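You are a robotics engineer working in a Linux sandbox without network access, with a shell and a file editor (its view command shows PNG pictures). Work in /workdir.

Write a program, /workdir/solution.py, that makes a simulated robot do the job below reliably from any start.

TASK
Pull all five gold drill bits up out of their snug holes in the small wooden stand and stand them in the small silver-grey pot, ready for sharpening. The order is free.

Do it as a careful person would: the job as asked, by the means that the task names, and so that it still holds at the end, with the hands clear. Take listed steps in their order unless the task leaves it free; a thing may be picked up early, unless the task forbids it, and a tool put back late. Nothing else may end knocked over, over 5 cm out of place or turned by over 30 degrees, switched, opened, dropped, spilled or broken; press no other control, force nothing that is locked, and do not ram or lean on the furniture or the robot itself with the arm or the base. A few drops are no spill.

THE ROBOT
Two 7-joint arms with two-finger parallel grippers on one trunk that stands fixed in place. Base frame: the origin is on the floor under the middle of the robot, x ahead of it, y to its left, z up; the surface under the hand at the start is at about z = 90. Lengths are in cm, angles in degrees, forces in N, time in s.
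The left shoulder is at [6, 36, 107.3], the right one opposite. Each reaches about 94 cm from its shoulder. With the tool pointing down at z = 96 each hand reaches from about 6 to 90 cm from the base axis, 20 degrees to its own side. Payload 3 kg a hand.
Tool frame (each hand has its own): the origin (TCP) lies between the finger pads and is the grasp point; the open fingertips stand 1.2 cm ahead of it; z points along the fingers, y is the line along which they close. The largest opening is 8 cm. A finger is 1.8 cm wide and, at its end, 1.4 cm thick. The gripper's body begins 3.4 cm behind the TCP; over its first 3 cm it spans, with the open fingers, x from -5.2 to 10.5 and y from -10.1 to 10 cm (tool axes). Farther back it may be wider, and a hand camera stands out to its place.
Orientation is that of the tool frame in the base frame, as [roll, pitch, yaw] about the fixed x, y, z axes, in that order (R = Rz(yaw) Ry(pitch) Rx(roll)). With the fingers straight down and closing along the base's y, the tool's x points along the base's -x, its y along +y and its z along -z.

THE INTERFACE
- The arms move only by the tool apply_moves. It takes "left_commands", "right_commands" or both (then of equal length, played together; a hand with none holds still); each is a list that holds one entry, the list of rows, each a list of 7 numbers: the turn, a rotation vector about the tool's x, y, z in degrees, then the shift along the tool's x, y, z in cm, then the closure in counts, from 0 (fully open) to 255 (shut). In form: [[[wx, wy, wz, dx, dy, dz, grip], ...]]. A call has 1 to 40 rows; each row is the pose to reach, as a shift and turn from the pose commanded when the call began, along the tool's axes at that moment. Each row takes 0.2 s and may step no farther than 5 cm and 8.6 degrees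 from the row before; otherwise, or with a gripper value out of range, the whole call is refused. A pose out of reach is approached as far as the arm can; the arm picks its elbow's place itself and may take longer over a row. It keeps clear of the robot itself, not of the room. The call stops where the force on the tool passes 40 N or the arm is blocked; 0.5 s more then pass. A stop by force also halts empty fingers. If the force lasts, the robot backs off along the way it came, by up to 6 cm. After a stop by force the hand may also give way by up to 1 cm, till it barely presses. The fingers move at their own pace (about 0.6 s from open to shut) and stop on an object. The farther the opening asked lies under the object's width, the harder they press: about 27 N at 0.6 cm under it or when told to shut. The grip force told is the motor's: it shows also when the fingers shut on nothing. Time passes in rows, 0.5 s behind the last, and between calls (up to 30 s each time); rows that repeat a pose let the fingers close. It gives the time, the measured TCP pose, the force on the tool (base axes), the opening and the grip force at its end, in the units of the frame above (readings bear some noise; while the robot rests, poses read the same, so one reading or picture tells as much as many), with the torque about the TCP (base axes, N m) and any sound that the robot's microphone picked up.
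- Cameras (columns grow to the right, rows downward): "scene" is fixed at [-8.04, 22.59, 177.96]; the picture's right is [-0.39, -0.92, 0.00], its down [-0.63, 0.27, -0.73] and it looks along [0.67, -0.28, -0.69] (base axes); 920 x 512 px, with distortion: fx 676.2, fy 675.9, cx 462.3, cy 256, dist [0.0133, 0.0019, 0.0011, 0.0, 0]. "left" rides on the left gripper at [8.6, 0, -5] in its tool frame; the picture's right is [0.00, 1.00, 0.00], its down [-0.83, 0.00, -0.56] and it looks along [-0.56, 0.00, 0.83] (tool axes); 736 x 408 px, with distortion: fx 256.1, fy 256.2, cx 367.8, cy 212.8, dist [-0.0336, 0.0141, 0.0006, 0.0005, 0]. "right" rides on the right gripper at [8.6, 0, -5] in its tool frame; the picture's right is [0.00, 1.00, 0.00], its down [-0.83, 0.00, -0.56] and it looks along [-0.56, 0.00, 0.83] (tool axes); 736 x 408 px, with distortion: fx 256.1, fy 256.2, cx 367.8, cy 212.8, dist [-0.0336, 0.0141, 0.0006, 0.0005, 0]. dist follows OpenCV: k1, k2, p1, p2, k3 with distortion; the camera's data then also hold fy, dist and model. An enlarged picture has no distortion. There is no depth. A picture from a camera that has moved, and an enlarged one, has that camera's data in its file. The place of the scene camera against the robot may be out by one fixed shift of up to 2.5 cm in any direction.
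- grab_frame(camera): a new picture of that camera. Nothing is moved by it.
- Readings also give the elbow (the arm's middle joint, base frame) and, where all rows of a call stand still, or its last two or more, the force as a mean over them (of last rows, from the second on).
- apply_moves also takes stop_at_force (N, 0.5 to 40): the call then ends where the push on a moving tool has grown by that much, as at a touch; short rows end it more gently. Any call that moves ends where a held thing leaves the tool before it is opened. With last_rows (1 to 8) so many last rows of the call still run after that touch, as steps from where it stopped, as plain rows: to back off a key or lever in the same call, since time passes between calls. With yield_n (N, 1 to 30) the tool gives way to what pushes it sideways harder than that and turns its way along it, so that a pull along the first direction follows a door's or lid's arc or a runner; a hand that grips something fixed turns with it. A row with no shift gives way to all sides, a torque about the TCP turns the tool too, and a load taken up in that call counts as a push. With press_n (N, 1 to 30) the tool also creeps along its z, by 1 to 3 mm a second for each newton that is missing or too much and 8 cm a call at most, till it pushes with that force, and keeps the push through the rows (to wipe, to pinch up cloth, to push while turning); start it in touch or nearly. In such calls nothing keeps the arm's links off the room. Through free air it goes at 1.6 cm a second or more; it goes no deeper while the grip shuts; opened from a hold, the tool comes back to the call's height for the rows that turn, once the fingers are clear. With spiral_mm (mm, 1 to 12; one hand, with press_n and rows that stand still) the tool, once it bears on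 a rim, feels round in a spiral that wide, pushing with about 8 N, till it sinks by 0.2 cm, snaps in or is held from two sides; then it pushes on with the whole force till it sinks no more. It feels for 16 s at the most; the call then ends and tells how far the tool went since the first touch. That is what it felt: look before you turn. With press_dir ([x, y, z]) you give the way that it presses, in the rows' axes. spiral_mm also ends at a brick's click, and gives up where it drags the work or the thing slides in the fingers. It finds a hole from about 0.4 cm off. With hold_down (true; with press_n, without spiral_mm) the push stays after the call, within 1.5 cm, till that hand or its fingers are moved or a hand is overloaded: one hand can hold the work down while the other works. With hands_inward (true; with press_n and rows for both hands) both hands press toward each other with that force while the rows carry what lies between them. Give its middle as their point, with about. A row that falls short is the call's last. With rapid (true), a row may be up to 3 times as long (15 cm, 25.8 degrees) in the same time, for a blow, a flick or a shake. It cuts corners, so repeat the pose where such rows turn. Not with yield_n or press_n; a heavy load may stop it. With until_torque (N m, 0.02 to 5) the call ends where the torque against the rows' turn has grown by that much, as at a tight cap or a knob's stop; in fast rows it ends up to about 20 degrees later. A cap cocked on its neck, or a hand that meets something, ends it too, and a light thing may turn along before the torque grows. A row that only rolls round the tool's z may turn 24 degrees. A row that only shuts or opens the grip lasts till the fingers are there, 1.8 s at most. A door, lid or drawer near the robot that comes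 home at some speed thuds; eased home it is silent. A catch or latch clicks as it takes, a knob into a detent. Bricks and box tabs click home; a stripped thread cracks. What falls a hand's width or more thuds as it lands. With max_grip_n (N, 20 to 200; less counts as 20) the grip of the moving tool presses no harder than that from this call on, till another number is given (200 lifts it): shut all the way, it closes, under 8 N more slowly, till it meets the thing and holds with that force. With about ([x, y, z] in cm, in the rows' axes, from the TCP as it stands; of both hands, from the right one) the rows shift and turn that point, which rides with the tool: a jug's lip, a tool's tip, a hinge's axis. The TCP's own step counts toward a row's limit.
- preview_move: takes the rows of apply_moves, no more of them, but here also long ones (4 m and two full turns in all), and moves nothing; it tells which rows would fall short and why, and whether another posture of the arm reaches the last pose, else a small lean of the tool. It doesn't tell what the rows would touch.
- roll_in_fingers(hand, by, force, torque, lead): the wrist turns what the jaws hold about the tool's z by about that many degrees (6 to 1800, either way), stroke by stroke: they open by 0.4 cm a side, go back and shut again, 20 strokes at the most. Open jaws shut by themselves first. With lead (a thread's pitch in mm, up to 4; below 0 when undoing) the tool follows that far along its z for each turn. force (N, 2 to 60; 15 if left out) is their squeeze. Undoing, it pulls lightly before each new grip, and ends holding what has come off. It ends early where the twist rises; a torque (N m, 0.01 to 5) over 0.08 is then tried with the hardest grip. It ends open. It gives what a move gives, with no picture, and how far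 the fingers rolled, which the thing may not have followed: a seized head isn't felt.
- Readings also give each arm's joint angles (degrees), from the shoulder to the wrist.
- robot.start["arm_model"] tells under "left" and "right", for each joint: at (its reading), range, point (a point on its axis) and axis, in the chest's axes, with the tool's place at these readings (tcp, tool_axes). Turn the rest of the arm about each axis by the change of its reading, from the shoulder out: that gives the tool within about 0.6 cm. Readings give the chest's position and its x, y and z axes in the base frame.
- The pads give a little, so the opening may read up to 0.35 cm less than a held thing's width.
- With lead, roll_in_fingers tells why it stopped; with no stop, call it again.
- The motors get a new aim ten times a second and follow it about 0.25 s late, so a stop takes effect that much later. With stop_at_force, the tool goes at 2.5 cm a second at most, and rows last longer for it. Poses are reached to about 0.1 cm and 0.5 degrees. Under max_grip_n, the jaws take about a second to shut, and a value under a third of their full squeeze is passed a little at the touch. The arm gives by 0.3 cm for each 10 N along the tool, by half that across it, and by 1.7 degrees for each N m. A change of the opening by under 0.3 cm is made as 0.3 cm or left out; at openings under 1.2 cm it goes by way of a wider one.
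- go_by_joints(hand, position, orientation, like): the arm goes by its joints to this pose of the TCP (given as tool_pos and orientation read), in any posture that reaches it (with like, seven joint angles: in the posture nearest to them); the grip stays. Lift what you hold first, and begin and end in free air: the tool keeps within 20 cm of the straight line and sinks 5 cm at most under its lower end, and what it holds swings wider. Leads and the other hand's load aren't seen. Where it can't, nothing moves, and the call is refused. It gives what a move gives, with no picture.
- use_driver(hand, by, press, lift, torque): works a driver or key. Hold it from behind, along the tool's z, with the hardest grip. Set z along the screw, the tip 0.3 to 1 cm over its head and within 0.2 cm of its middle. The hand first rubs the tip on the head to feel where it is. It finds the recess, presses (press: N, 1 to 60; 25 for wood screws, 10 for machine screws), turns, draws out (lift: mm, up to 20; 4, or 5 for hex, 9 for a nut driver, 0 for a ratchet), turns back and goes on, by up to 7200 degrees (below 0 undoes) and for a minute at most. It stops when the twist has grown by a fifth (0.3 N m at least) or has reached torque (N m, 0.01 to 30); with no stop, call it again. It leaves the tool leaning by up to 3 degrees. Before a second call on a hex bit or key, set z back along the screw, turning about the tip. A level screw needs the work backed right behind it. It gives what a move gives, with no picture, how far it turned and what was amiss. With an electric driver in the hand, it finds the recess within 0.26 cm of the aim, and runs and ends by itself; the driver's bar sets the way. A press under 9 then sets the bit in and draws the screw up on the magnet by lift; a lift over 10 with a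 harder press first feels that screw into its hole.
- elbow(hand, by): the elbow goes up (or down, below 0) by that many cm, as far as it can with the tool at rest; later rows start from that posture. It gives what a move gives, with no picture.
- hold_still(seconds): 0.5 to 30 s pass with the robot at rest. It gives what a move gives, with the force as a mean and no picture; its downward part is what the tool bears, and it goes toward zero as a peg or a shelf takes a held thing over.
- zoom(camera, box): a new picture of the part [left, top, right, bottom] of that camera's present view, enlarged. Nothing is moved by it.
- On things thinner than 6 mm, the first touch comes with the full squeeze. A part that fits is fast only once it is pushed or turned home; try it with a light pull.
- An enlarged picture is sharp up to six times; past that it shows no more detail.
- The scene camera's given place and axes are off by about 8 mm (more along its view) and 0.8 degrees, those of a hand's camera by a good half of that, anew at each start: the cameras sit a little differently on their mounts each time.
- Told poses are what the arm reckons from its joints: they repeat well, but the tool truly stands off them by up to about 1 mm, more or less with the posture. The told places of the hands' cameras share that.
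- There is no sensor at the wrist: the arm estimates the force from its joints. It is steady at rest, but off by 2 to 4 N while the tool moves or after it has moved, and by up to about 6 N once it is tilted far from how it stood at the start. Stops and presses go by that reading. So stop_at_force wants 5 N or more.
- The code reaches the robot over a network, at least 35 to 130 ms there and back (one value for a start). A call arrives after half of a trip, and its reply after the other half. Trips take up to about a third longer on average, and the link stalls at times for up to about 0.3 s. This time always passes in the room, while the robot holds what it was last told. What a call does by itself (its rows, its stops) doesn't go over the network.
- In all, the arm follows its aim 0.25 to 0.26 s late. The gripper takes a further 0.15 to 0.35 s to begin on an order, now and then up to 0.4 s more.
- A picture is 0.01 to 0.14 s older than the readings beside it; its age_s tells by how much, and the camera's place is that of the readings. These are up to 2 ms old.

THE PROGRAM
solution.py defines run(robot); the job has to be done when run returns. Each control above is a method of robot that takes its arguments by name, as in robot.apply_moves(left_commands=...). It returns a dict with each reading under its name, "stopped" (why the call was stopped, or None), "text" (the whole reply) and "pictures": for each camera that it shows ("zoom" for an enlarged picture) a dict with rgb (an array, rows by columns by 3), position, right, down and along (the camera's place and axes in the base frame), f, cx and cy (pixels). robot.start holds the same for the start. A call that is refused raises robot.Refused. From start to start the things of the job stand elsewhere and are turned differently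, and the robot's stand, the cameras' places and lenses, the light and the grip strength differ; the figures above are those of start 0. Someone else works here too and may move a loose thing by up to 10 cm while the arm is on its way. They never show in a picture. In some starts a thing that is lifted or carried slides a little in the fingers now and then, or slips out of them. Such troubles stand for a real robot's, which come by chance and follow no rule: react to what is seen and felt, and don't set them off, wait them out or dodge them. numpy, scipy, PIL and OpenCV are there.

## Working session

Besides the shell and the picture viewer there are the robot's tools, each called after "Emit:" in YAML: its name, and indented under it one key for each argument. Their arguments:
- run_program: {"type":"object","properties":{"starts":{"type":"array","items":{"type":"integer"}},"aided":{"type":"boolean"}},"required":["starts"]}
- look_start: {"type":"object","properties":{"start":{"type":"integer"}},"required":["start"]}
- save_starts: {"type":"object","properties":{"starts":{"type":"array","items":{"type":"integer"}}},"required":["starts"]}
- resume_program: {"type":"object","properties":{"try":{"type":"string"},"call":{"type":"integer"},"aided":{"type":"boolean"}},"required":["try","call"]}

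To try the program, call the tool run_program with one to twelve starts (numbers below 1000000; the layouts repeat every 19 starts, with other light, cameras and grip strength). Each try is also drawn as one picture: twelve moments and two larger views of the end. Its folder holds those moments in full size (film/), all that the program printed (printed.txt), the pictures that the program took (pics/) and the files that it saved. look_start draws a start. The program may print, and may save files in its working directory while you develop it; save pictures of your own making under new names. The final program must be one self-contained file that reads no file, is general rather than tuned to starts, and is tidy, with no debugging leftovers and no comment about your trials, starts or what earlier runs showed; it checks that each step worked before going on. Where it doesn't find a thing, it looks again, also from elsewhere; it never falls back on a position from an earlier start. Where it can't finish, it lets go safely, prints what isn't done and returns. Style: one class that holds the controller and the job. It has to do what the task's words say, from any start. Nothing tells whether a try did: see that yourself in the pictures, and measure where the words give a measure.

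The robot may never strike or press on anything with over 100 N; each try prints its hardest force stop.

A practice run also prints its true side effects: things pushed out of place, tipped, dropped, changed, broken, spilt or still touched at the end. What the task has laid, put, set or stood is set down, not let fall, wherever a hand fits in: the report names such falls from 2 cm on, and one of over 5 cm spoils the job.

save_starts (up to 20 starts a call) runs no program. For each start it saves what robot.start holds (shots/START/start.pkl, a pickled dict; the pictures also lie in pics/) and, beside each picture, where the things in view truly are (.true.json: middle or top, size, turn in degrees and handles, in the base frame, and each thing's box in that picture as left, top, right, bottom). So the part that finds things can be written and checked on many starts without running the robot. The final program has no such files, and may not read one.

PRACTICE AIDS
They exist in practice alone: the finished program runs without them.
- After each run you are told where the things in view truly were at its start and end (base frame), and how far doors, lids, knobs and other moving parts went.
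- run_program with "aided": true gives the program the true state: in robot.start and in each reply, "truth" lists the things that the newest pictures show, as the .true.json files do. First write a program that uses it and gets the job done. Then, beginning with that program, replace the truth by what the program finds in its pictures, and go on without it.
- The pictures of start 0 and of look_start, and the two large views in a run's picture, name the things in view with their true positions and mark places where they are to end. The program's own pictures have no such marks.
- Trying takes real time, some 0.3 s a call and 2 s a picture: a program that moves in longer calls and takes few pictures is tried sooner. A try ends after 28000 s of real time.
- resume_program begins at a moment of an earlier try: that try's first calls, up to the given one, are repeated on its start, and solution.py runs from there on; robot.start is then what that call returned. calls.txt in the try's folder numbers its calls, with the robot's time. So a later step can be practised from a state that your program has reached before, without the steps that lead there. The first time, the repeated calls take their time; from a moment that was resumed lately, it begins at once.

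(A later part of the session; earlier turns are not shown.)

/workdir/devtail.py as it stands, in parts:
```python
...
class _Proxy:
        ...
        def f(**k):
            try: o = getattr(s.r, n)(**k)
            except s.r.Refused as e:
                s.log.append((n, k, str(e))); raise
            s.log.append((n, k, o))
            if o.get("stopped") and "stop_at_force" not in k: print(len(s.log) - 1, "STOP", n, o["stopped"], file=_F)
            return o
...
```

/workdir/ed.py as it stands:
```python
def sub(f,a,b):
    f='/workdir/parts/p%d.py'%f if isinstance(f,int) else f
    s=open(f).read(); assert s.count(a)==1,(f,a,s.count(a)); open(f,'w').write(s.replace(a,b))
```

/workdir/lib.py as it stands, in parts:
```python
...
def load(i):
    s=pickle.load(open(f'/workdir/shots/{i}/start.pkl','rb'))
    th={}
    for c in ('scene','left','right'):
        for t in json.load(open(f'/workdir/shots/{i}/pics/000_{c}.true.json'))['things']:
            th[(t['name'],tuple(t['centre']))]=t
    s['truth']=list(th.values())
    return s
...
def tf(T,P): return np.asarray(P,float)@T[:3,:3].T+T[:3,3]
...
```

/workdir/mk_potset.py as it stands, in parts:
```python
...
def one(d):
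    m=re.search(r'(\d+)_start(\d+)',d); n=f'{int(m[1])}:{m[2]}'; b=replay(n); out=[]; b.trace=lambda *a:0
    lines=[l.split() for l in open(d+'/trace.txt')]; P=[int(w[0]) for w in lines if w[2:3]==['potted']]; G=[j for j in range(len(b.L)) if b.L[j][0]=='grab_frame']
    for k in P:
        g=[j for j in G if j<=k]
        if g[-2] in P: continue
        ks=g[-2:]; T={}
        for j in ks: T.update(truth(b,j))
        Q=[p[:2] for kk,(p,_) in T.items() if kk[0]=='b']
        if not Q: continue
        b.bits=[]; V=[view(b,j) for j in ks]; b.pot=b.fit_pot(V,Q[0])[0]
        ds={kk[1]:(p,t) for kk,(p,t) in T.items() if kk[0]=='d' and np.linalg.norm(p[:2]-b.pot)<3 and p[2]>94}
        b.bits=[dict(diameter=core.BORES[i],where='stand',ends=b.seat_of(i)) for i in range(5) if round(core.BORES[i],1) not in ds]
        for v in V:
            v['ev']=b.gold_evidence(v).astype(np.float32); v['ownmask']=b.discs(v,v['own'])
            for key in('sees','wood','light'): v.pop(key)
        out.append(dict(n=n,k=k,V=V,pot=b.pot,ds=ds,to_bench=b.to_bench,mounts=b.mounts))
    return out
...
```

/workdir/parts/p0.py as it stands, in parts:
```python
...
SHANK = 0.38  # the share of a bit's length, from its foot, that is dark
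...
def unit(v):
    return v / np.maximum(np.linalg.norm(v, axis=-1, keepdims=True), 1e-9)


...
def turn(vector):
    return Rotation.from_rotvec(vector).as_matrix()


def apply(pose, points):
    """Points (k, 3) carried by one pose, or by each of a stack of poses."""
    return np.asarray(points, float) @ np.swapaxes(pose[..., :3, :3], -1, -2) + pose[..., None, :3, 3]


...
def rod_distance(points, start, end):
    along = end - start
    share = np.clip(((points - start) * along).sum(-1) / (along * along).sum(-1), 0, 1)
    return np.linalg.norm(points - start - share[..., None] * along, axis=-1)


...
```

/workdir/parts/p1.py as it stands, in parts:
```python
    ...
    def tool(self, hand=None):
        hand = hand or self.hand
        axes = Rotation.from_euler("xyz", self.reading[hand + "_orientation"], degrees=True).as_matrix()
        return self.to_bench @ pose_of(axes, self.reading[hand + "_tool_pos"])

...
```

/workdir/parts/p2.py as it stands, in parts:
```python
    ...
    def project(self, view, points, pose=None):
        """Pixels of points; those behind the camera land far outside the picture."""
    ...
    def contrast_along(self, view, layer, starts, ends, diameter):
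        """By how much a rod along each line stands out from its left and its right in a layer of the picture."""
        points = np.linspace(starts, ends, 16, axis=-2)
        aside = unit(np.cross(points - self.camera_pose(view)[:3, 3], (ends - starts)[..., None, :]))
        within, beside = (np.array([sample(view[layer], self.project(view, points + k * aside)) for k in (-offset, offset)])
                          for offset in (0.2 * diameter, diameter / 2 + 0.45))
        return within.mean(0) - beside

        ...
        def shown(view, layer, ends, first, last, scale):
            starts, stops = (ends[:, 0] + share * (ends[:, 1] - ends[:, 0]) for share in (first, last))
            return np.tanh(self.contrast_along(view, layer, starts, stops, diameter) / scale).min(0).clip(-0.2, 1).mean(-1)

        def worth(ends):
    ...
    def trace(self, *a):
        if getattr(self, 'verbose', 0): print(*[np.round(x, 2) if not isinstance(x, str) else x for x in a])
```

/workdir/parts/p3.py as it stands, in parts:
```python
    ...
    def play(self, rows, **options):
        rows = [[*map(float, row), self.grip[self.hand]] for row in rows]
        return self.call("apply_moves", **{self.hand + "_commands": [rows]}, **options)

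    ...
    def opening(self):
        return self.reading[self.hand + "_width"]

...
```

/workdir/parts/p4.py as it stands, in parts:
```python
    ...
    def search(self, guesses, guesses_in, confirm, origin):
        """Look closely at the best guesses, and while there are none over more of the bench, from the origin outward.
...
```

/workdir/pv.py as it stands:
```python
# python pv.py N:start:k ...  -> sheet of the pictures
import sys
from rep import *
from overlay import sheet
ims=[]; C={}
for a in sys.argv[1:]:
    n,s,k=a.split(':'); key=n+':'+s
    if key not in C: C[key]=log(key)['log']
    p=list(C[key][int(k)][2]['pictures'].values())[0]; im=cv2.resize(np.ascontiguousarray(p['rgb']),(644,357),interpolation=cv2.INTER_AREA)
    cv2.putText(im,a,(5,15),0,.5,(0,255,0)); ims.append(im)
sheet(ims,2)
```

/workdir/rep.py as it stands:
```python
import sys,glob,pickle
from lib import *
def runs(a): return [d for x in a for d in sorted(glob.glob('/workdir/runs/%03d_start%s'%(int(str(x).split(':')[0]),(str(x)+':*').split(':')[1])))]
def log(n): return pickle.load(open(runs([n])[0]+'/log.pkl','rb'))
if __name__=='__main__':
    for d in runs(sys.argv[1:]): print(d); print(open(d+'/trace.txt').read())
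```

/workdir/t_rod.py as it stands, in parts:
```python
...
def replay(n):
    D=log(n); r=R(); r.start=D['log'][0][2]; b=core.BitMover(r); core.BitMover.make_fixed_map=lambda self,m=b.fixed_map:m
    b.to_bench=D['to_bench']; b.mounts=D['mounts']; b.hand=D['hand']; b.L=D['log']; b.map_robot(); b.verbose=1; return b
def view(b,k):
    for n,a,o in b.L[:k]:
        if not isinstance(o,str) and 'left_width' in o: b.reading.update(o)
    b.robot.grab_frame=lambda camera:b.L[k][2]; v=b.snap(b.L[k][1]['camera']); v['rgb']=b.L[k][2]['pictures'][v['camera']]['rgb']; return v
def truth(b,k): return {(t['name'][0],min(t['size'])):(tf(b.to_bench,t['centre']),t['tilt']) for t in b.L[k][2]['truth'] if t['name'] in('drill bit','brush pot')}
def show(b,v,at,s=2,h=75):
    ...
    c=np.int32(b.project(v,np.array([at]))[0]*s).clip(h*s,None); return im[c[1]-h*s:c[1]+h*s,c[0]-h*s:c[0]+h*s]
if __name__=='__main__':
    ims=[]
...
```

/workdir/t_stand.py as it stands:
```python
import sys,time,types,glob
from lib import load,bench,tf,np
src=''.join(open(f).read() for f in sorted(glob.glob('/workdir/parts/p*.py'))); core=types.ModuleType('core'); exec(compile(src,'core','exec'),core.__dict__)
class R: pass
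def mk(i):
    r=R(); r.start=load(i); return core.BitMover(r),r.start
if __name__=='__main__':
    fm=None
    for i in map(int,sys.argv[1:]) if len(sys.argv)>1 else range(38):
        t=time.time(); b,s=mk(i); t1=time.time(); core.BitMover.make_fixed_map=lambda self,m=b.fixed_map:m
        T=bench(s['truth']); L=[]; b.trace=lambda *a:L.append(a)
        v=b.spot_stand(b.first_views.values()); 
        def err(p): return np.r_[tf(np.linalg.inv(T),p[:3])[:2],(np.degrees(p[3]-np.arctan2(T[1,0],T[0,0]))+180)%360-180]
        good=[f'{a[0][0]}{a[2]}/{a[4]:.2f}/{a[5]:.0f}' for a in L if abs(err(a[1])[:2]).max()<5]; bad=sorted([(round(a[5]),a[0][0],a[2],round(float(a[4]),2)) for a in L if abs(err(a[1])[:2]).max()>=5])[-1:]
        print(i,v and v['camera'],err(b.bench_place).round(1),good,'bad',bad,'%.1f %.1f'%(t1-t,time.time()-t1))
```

View /tmp/a.png

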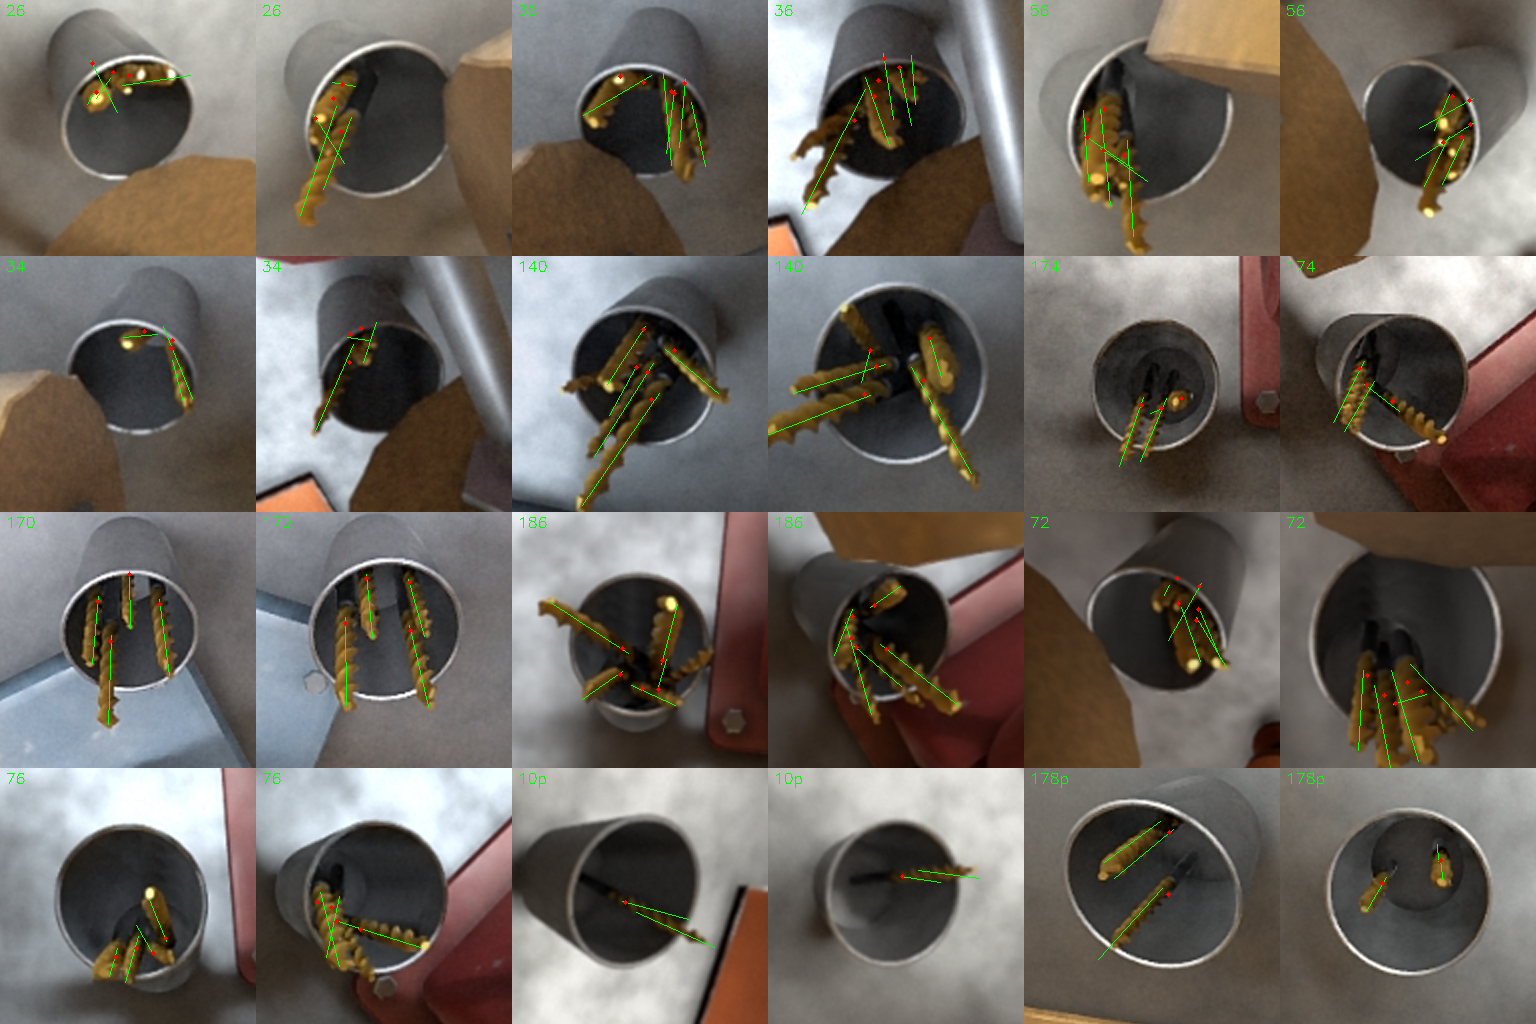

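```bash
cd /workdir && cat > t_held.py <<'E'
# all hand-camera pictures with a bit in the fingers: true pose of the bit in the tool frame
from t_rod import *
from rep import runs
import re,pickle,multiprocessing as mp
def one(d):
    m=re.search(r'(\d+)_start(\d+)',d); n=f'{int(m[1])}:{m[2]}'; b=replay(n); out=[]; h=b.hand; g=0; w0=0
    for k,(nm,a,o) in enumerate(b.L):
        if isinstance(o,str): continue
        if h+'_width' in o and nm!='grab_frame': b.reading.update(o)
        if nm=='apply_moves' and h+'_commands' in a:
            g2=a[h+'_commands'][0][-1][-1]
            if g2==255 and g!=255: w0=o[h+'_width']; z0=b.tool()[:3,3]
            g=g2
        if nm!='grab_frame' or a['camera']!=h or g!=255 or b.opening()<.3: continue
        for t in o.get('truth',[]):
            if t['name']!='drill bit': continue
            p=core.apply(np.linalg.inv(b.tool()),[tf(b.to_bench,t['centre'])])[0]
            if np.linalg.norm(p)<7 and abs(p[1])<.8: out.append((n,k,min(t['size']),w0,b.opening(),round(z0[2]),p.round(1).tolist(),t['tilt'])); break
    return out
if __name__=='__main__':
    R=sum(mp.Pool(2).map(one,runs(sys.argv[1:])),[]); pickle.dump(R,open('/tmp/held.pkl','wb')); print(len(R))
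    for r in R:
        if r[5]<99 or abs(r[3]-r[4])>.05: print(r)
E
python t_held.py 20 21 22 23 24 25 29 30 31
```

```text
963
('20:19', 78, 0.7, 0.55, 0.55, 91, [4.3, -0.0, 0.9], 68)
('20:19', 83, 0.6, 0.55, 0.55, 91, [6.5, 0.5, -1.4], 1)
('20:23', 63, 0.7, 0.52, 0.52, 92, [-4.2, 0.0, 1.2], 47)
('20:23', 68, 0.7, 0.52, 0.52, 92, [-4.3, 0.0, 1.4], 2)
('20:23', 123, 0.9, 0.73, 0.73, 91, [-2.0, -0.0, 1.1], 37)
('20:23', 128, 0.9, 0.73, 0.73, 91, [-2.1, -0.0, 1.1], 1)
('20:23', 132, 0.9, 0.73, 0.73, 91, [-2.1, -0.0, 1.1], 34)
('20:23', 135, 0.9, 0.73, 0.73, 91, [-2.0, 0.1, 1.1], 52)
('20:23', 138, 0.9, 0.73, 0.73, 91, [-2.0, -0.0, 1.2], 53)
('20:23', 140, 0.9, 0.73, 0.73, 91, [-2.0, 0.0, 1.1], 44)
('20:23', 145, 0.9, 0.73, 0.73, 91, [-2.0, 0.0, 1.1], 1)
('20:23', 147, 0.9, 0.73, 0.73, 91, [-2.0, 0.0, 1.1], 1)
('20:23', 149, 0.9, 0.73, 0.73, 91, [-2.0, 0.1, 1.1], 1)
('20:28', 325, 0.9, 0.78, 0.78, 94, [4.9, -0.1, 1.0], 56)
('20:28', 329, 0.9, 0.78, 0.78, 94, [4.8, -0.1, 1.0], 18)
('21:19', 127, 0.7, 0.55, 0.55, 91, [-1.4, 0.1, 0.9], 38)
('21:19', 132, 0.7, 0.55, 0.55, 91, [-1.3, -0.0, 0.9], 19)
('21:19', 224, 0.9, 0.74, 0.74, 91, [-2.3, 0.0, 0.9], 37)
('21:19', 230, 0.9, 0.74, 0.74, 91, [-2.3, -0.0, 0.9], 18)
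('21:19', 234, 0.9, 0.74, 0.74, 91, [-2.2, -0.0, 0.9], 25)
('21:19', 237, 0.9, 0.74, 0.74, 91, [-2.3, -0.0, 0.9], 49)
('21:19', 239, 0.9, 0.74, 0.74, 91, [-2.3, -0.1, 0.9], 34)
('21:19', 244, 0.9, 0.74, 0.74, 91, [-2.2, 0.0, 0.9], 18)
('21:19', 248, 0.9, 0.74, 0.74, 91, [-2.2, 0.0, 0.9], 28)
('21:19', 250, 0.9, 0.74, 0.74, 91, [-2.3, 0.0, 1.0], 44)
('21:19', 252, 0.9, 0.74, 0.74, 91, [-2.2, 0.0, 0.9], 44)
('21:19', 257, 0.9, 0.74, 0.74, 91, [-2.3, -0.0, 0.9], 18)
('21:19', 261, 0.9, 0.74, 0.74, 91, [-2.3, -0.0, 0.9], 38)
('21:19', 263, 0.9, 0.74, 0.74, 91, [-2.2, -0.0, 0.8], 43)
('21:19', 265, 0.9, 0.74, 0.74, 91, [-2.3, -0.0, 0.8], 47)
('21:19', 270, 0.9, 0.74, 0.74, 91, [-2.3, 0.0, 0.9], 17)
('21:19', 274, 0.9, 0.74, 0.74, 91, [-2.2, 0.0, 0.8], 34)
('21:19', 276, 0.9, 0.74, 0.74, 91, [-2.3, 0.0, 0.9], 53)
('21:19', 278, 0.9, 0.74, 0.74, 91, [-2.3, 0.0, 0.8], 38)
('21:19', 283, 0.9, 0.74, 0.74, 91, [-2.2, -0.0, 0.9], 19)
('21:19', 287, 0.9, 0.74, 0.74, 91, [-2.3, 0.0, 0.9], 32)
('21:19', 290, 0.9, 0.74, 0.74, 91, [-2.3, 0.0, 0.8], 43)
('21:19', 293, 0.9, 0.74, 0.74, 91, [-2.2, 0.0, 0.9], 29)
('21:19', 298, 0.9, 0.74, 0.74, 91, [-2.3, -0.0, 0.9], 6)
('21:19', 302, 0.9, 0.74, 0.74, 91, [-2.3, 0.1, 0.9], 37)
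('21:19', 306, 0.9, 0.74, 0.74, 91, [-2.3, -0.0, 0.9], 34)
('21:19', 308, 0.9, 0.74, 0.74, 91, [-2.2, -0.0, 0.8], 42)
('21:19', 313, 0.9, 0.74, 0.74, 91, [-2.3, -0.0, 0.9], 13)
('21:19', 315, 0.9, 0.74, 0.74, 91, [-2.2, 0.0, 0.9], 13)
('21:19', 317, 0.9, 0.74, 0.74, 91, [-2.2, -0.0, 0.9], 13)
('21:19', 319, 0.9, 0.74, 0.74, 91, [-2.3, -0.0, 0.9], 13)
('21:24', 77, 0.7, 0.54, 0.54, 92, [-0.6, -0.0, 0.9], 43)
('21:24', 84, 0.7, 0.54, 0.54, 92, [-0.5, -0.0, 0.9], 2)
('21:26', 61, 0.7, 0.53, 0.53, 96, [-4.2, 0.0, 2.4], 30)
('21:26', 67, 0.7, 0.53, 0.53, 96, [-4.1, 0.1, 2.3], 0)
('21:26', 122, 0.9, 0.74, 0.74, 92, [-3.8, -0.0, 0.3], 51)
('21:26', 128, 0.9, 0.74, 0.74, 92, [-3.8, -0.0, 0.3], 7)
('21:28', 66, 0.7, 0.55, 0.55, 91, [-4.4, 0.0, 1.0], 29)
('21:28', 71, 0.7, 0.55, 0.55, 91, [-4.2, 0.1, 1.0], 1)
('21:28', 240, 0.9, 0.73, 0.73, 91, [-2.4, 0.1, 0.9], 32)
('21:28', 245, 0.9, 0.73, 0.73, 91, [-2.3, 0.1, 0.8], 0)
('21:28', 249, 0.9, 0.73, 0.73, 91, [-2.3, 0.1, 0.9], 36)
('21:28', 251, 0.9, 0.73, 0.73, 91, [-2.3, 0.1, 0.9], 61)
('21:28', 254, 0.9, 0.73, 0.73, 91, [-2.4, 0.0, 0.8], 32)
('21:28', 259, 0.9, 0.73, 0.73, 91, [-2.4, 0.0, 0.8], 1)
('21:28', 261, 0.9, 0.73, 0.73, 91, [-2.3, 0.0, 0.9], 0)
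('21:28', 263, 0.9, 0.73, 0.73, 91, [-2.4, 0.1, 0.9], 0)
('21:28', 265, 0.9, 0.73, 0.73, 91, [-2.4, 0.1, 0.9], 0)
('22:42', 53, 0.6, 0.47, 0.47, 91, [3.9, -0.0, 1.1], 51)
('22:42', 57, 0.6, 0.47, 0.47, 91, [3.9, -0.1, 1.2], 21)
('22:42', 61, 0.6, 0.47, 0.47, 91, [3.9, -0.0, 1.2], 67)
('22:42', 66, 0.6, 0.47, 0.47, 91, [3.9, 0.0, 1.2], 19)
('22:42', 68, 0.6, 0.47, 0.47, 91, [3.8, 0.0, 1.2], 19)
('22:42', 70, 0.6, 0.47, 0.47, 91, [3.9, -0.0, 1.2], 19)
('22:42', 72, 0.6, 0.47, 0.47, 91, [3.9, 0.0, 1.2], 19)
('23:89', 116, 0.9, 0.84, 0.78, 103, [-3.8, -0.0, 4.2], 8)
('24:41', 98, 0.8, 0.63, 0.63, 91, [0.0, -0.0, 0.9], 39)
('24:41', 106, 0.8, 0.63, 0.63, 91, [-0.3, -0.0, 0.8], 0)
('24:52', 102, 0.8, 0.61, 0.61, 91, [-4.7, 0.0, 0.9], 46)
('24:52', 108, 0.8, 0.61, 0.61, 91, [-4.7, 0.0, 0.9], 0)
('24:52', 110, 0.8, 0.61, 0.61, 91, [-4.7, -0.0, 0.9], 1)
('24:52', 112, 0.8, 0.61, 0.61, 91, [-4.8, -0.0, 0.9], 1)
('24:52', 114, 0.8, 0.61, 0.61, 91, [-4.8, -0.0, 0.9], 1)
('24:55', 113, 0.8, 0.62, 0.62, 91, [-4.7, -0.1, 1.0], 55)
('24:55', 117, 0.8, 0.62, 0.62, 91, [-4.6, -0.0, 0.9], 0)
('25:46', 120, 0.8, 0.63, 0.63, 91, [-4.2, 0.0, -0.0], 60)
('25:46', 128, 0.8, 0.63, 0.63, 91, [-4.3, 0.0, 0.0], 12)
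('25:47', 113, 0.8, 0.65, 0.65, 91, [-4.7, -0.0, 1.3], 45)
('25:47', 118, 0.8, 0.65, 0.65, 91, [-4.6, -0.0, 1.4], 4)
('25:47', 122, 0.8, 0.65, 0.65, 91, [-4.6, -0.0, 1.5], 36)
('25:47', 124, 0.8, 0.65, 0.65, 91, [-4.7, 0.0, 1.4], 46)
('25:47', 126, 0.8, 0.65, 0.65, 91, [-4.7, -0.0, 1.5], 34)
('25:47', 131, 0.8, 0.65, 0.65, 91, [-4.7, 0.0, 1.5], 4)
('25:47', 133, 0.8, 0.65, 0.65, 91, [-4.7, -0.0, 1.5], 4)
('25:47', 135, 0.8, 0.65, 0.65, 91, [-4.7, -0.0, 1.5], 4)
('25:47', 137, 0.8, 0.65, 0.65, 91, [-4.7, -0.0, 1.5], 4)
('25:48', 134, 0.8, 0.65, 0.65, 96, [-4.1, 0.0, 3.2], 12)
('25:48', 139, 0.8, 0.65, 0.65, 96, [-4.0, -0.1, 3.3], 2)
('29:44', 187, 0.8, 0.62, 0.62, 91, [4.4, 0.1, 2.1], 53)
('29:44', 191, 0.8, 0.62, 0.62, 91, [4.5, -0.1, 2.2], 17)
('29:48', 151, 0.8, 0.62, 0.62, 91, [-4.7, 0.0, 0.8], 27)
('29:48', 156, 0.8, 0.62, 0.62, 91, [-4.7, 0.0, 0.8], 0)
('30:134', 80, 0.8, 0.81, 0.61, 102, [-0.1, -0.0, 7.0], 0)
('30:134', 82, 0.8, 0.81, 0.61, 102, [-0.1, -0.0, 6.9], 0)
('30:136', 77, 0.8, 0.8, 0.65, 102, [0.0, 0.1, 7.0], 0)
('30:136', 81, 0.8, 0.8, 0.65, 102, [0.1, 0.0, 7.0], 0)
('30:136', 87, 0.8, 0.8, 0.65, 102, [0.0, 0.0, 7.0], 0)
('30:144', 81, 0.8, 0.81, 0.6, 102, [0.1, -0.1, 6.9], 0)
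('30:144', 85, 0.8, 0.81, 0.6, 102, [0.1, -0.0, 6.9], 1)
('30:144', 87, 0.8, 0.81, 0.6, 102, [0.1, -0.0, 6.9], 0)
('30:144', 89, 0.8, 0.81, 0.6, 102, [0.1, -0.1, 7.0], 0)
('30:144', 91, 0.8, 0.81, 0.6, 102, [0.1, -0.0, 6.9], 1)
('31:43', 151, 0.8, 0.6, 0.6, 91, [4.6, -0.1, 1.0], 73)
('31:43', 156, 0.8, 0.6, 0.6, 91, [4.6, -0.1, 1.0], 15)
('31:45', 145, 0.8, 0.62, 0.62, 92, [4.1, -0.0, 2.4], 60)
('31:45', 150, 0.8, 0.62, 0.62, 92, [4.2, 0.0, 2.3], 0)
('31:47', 111, 0.8, 0.65, 0.65, 91, [-4.7, -0.0, 0.9], 36)
('31:47', 116, 0.8, 0.65, 0.65, 91, [-4.7, -0.0, 0.8], 1)
('31:47', 208, 1.0, 0.89, 0.87, 91, [5.5, -0.1, 0.8], 65)
('31:47', 213, 1.0, 0.89, 0.87, 91, [5.4, -0.0, 0.8], 0)
('31:49', 120, 0.8, 0.67, 0.59, 94, [0.6, -0.1, 4.4], 2)
('31:49', 125, 0.8, 0.67, 0.59, 94, [0.7, -0.1, 4.4], 34)
```

```bash
cd /workdir && python - <<'E'
from ed import sub
sub(2,'''    def fit_loose(self, views, bit, streak):
        """Foot and tip of a loose bit that the first view shows as that streak, and how well the views agree."""
''','''    def part_shown(self, view, layer, bit, ends, first, last, scale):
        """For each pair of foot and tip, how plainly a stretch of the bit stands out in a layer of the picture."""
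        starts, stops = (ends[:, 0] + share * (ends[:, 1] - ends[:, 0]) for share in (first, last))
        return np.tanh(self.contrast_along(view, layer, starts, stops, bit["diameter"]) / scale).min(0).clip(-0.2, 1).mean(-1)

    def bit_match(self, view, bit, ends):
        """For each pair of foot and tip, how well the view shows a dark shank and gold flutes that end where they should."""
        parts = ((1, "warmth", SHANK, 1, 0.35), (0.4, "light", 0, SHANK, -0.5),
                 (-0.1, "warmth", 1, 1.1, 0.35), (-0.1, "warmth", SHANK - 0.1, SHANK, 0.35))
        return sum(weight * self.part_shown(view, layer, bit, ends, *rest) for weight, layer, *rest in parts)

    def fit_loose(self, views, bit, streak):
        """Foot and tip of a loose bit that the first view shows as that streak, and how well the views agree."""
''')
sub(2,'''        def shown(view, layer, ends, first, last, scale):
            starts, stops = (ends[:, 0] + share * (ends[:, 1] - ends[:, 0]) for share in (first, last))
            return np.tanh(self.contrast_along(view, layer, starts, stops, diameter) / scale).min(0).clip(-0.2, 1).mean(-1)

''','')
sub(2,'''            total = sum(shown(view, "warmth", ends, SHANK, 1, 0.35) + 0.4 * shown(view, "light", ends, 0, SHANK, -0.5)
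                        - 0.1 * shown(view, "warmth", ends, 1, 1.1, 0.35)
                        - 0.1 * shown(view, "warmth", ends, SHANK - 0.1, SHANK, 0.35) for view in views)
''','''            total = sum(self.bit_match(view, bit, ends) for view in views)
''')
sub(2,'''        gold = np.sort([shown(view, "warmth", ends, SHANK, 1, 0.2)[0] for view in views])
        self.trace("loose", ends.ravel(), gold, [shown(view, "light", ends, 0, SHANK, -0.5)[0] for view in views], worth(ends))
''','''        gold = np.sort([self.part_shown(view, "warmth", bit, ends, SHANK, 1, 0.2)[0] for view in views])
        self.trace("loose", ends.ravel(), gold, worth(ends))
''')
E
cat > mk_heldset.py <<'E'
from t_rod import *
import pickle,itertools
R_=pickle.load(open('/tmp/held.pkl','rb')); out=[]; rng=np.random.default_rng(0)
odd=lambda r:r[5]<99 or abs(r[3]-r[4])>.05
S=[r for r in R_ if (odd(r) and (r[0]!='21:19' or r[1]<240)) or rng.random()<.12]
for n,G in itertools.groupby(S,lambda r:r[0]):
    b=replay(n)
    for r in G:
        v=view(b,r[1]); v.pop('sees'); v.pop('wood'); t=[t for t in b.L[r[1]][2]['truth'] if t['name']=='drill bit' and min(t['size'])==r[2]][0]
        out.append(dict(r=r,v=v,tool=b.tool(),to_bench=b.to_bench,mounts=b.mounts,t=t))
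pickle.dump(out,open('/tmp/heldset.pkl','wb')); print(len(out),out[0]['t'])
E
python mk_heldset.py; python pv.py 31:49:120 31:49:125 31:47:213 31:47:111 30:134:80 23:89:116
```

```text
180 {'name': 'drill bit', 'centre': [65.2, 29.1, 111.7], 'size': [0.7, 0.7, 11.1], 'yaw': -87.0, 'tilt': 68, 'foot_top_z': [109.1, 114.2]}
```

View /tmp/a.png

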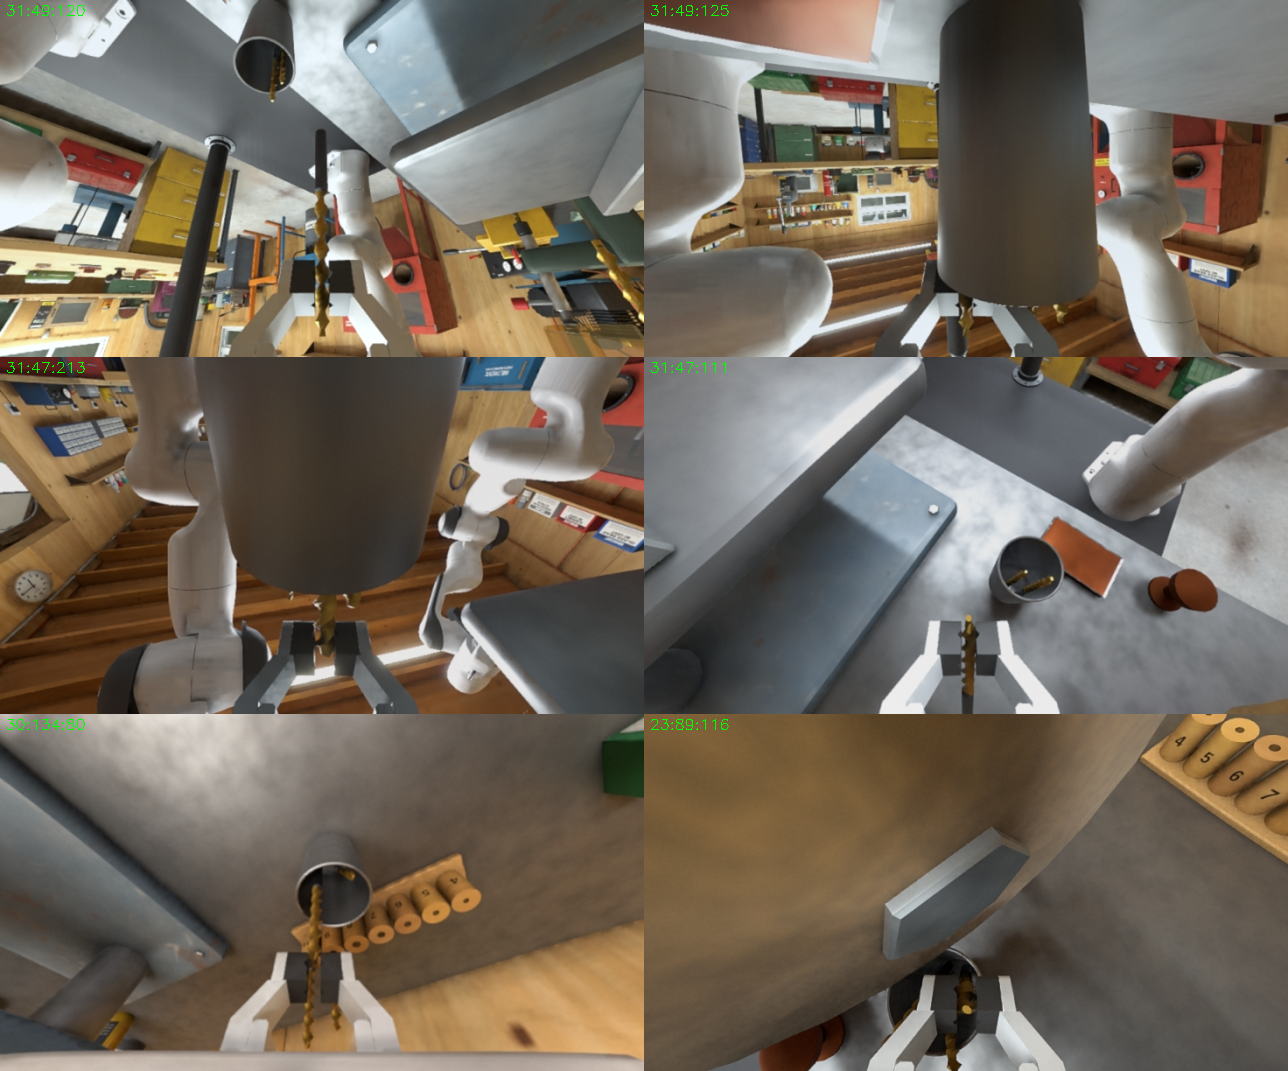

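```bash
cd /workdir && python - <<'E'
from ed import sub
sub(2,'''    def discs(self, view, balls):''','''    def fit_held(self, view, bit):
        """Foot and tip, in the tool frame, of the bit that the view shows between the pads, and how well it agrees."""
        foot, tip = bit["in_hand"]
        was = np.arctan2(*(foot - tip)[::2])
        swing, depth, x = np.mgrid[-1.6:1.61:0.05, -0.2:7:0.25, -0.9:1:0.45].reshape(3, -1)
        axes, pads = np.c_[np.sin(was + swing), 0 * x, np.cos(was + swing)], np.c_[x, 0 * x, 0.8 + 0 * x]
        options = pads[:, None] + np.c_[bit["length"] - depth, -depth][..., None] * axes[:, None]
        options = options[options[..., 2].min(1) > -3.4]
        match = self.bit_match(view, bit, apply(self.tool(), options.reshape(-1, 3)).reshape(-1, 2, 3))
        best = (match - PRIOR * np.linalg.norm(options - bit["in_hand"], axis=2).mean(1)).argmax()
        return options[best], match[best]

    def discs(self, view, balls):''')
E
cat > t_heldset.py <<'E'
from t_stand import *
import pickle
D=pickle.load(open('/tmp/heldset.pkl','rb')); B,_=mk(0)
def true_ends(c):
    p=np.array(c['r'][6]); L=5.5+8*c['r'][2]; zf,zt=c['t']['foot_top_z']
    best=None
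    for a in np.radians(np.arange(-130,130.1,1)):
        ax=np.array([np.sin(a),0,np.cos(a)]); w=c['tool'][:3,:3]@ax; tl=np.degrees(np.arccos(np.clip(-w[2],-1,1)))
        e=p+np.outer([L/2,-L/2],ax); d=core.rod_distance(np.array([0,0,.5]),*e)
        sc=abs(tl-c['t']['tilt'])+20*max(d-1,0)+5*d
        if best is None or sc<best[0]: best=(sc,e)
    return best[1]
if __name__=='__main__':
  core.PRIOR=float(sys.argv[1]); R=[]; rng=np.random.default_rng(0)
  for i,c in enumerate(D):
    B.to_bench,B.mounts=c['to_bench'],c['mounts']; B.tool=lambda hand=None:c['tool']; e=true_ends(c)
    if core.apply(c['tool'],e)[0,2]<99: continue
    bit=dict(diameter=c['r'][2],length=5.5+8*c['r'][2]); 
    a=rng.uniform(-.6,.6); Rm=core.turn(np.array([0,a,0])); s=e-rng.uniform(0,2)*core.unit(e[0]-e[1]); bit['in_hand']=(s-[0,0,.8])@Rm.T+[0,0,.8]
    t=time.time(); f,m=B.fit_held(c['v'],bit); sl=np.degrees(np.arctan2(*(e[0]-e[1])[::2]))
    R.append((i,sl,np.linalg.norm(f[0]-e[0]),np.linalg.norm(bit['in_hand'][0]-e[0]),m,time.time()-t))
  R=np.array(R)
  for lo,hi in((-140,-60),(-60,-15),(-15,15),(15,60),(60,140)):
    a=R[(R[:,1]>=lo)&(R[:,1]<hi)]
    if len(a): print(lo,hi,len(a),'foot err',np.percentile(a[:,2],[25,50,75,90,100]).round(1),'prior',np.median(a[:,3]).round(1),'match',np.percentile(a[:,4],[10,50]).round(2),a[:,5].mean().round(2))
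  print([(int(r[0]),*r[1:5].round(1).tolist()) for r in R if D[int(r[0])]['r'][0]=='31:49'])
E
python t_heldset.py 0.01; python t_heldset.py 0.03
```

```text
-140 -60 29 foot err [0.6 2.7 4.8 5.9 8.4] prior 3.2 match [0.87 1.05] 0.19
-60 -15 2 foot err [7.4 7.7 8.1 8.2 8.4] prior 2.8 match [0.81 0.9 ] 0.23
-15 15 22 foot err [ 0.5  2.2  8.9  9.6 10. ] prior 2.6 match [0.99 1.09] 0.24
15 60 2 foot err [ 4.5  8.5 12.5 14.9 16.5] prior 4.3 match [1.03 1.08] 0.23
60 140 8 foot err [ 5.8  8.2 11.4 12.6 12.6] prior 4.1 match [0.77 1.01] 0.18
[(178, 23.0, 16.5, 2.8, 1.0)]
-140 -60 29 foot err [0.6 2.6 4.  5.4 8.3] prior 3.2 match [0.87 1.05] 0.18
-60 -15 2 foot err [3.2 4.9 6.7 7.7 8.4] prior 2.8 match [0.8  0.86] 0.22
-15 15 22 foot err [0.3 0.5 2.1 8.5 9.9] prior 2.6 match [0.98 1.06] 0.25
15 60 2 foot err [0.8 1.2 1.6 1.8 2. ] prior 4.3 match [0.96 1.04] 0.27
60 140 8 foot err [ 3.5  5.8  7.7  9.2 11. ] prior 4.1 match [0.77 0.98] 0.17
[(178, 23.0, 2.0, 2.8, 0.9)]
```

```bash
cd /workdir && python - <<'E'
from ed import sub
sub(2,'''        match = self.bit_match(view, bit, apply(self.tool(), options.reshape(-1, 3)).reshape(-1, 2, 3))
''','''        ends, match = apply(self.tool(), options.reshape(-1, 3)).reshape(-1, 2, 3), 0
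        for layer, first, last, scale in (("warmth", SHANK, 1, 0.3), ("light", 0, SHANK, -0.35)):
            rows = self.project(view, ends[:, :1] + [[first], [last]] * (ends[:, 1:] - ends[:, :1]))[..., 1].clip(0, view["size"][1])
            match += (self.part_shown(view, layer, bit, ends, first, last, scale) - 0.4) * abs(rows[:, 1] - rows[:, 0]) / 100
''')
E
python t_heldset.py 0.003; python t_heldset.py 0.015
```

```text
-140 -60 29 foot err [ 0.4  0.5  1.4  2.4 10.6] prior 3.2 match [0.19 0.48] 0.09
-60 -15 2 foot err [2.8 5.1 7.5 8.8 9.8] prior 2.8 match [0.28 0.37] 0.1
-15 15 22 foot err [ 0.4  0.7  1.1  7.8 12.3] prior 2.6 match [0.5 0.6] 0.13
15 60 2 foot err [0.7 0.9 1.1 1.2 1.3] prior 4.3 match [0.82 1.01] 0.15
60 140 8 foot err [1.  1.9 3.6 6.3 9.2] prior 4.1 match [0.65 1.08] 0.09
[(178, 23.0, 1.3, 2.8, 0.8)]
-140 -60 29 foot err [0.4 0.6 0.9 2.  5.1] prior 3.2 match [0.19 0.48] 0.09
-60 -15 2 foot err [0.5 0.5 0.6 0.6 0.6] prior 2.8 match [0.27 0.36] 0.12
-15 15 22 foot err [ 0.3  0.5  1.   4.8 12.3] prior 2.6 match [0.5 0.6] 0.12
15 60 2 foot err [0.7 0.9 1.1 1.2 1.3] prior 4.3 match [0.82 1.01] 0.13
60 140 8 foot err [0.8 1.3 3.  3.7 5. ] prior 4.1 match [0.63 1.08] 0.08
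[(178, 23.0, 1.3, 2.8, 0.8)]
```

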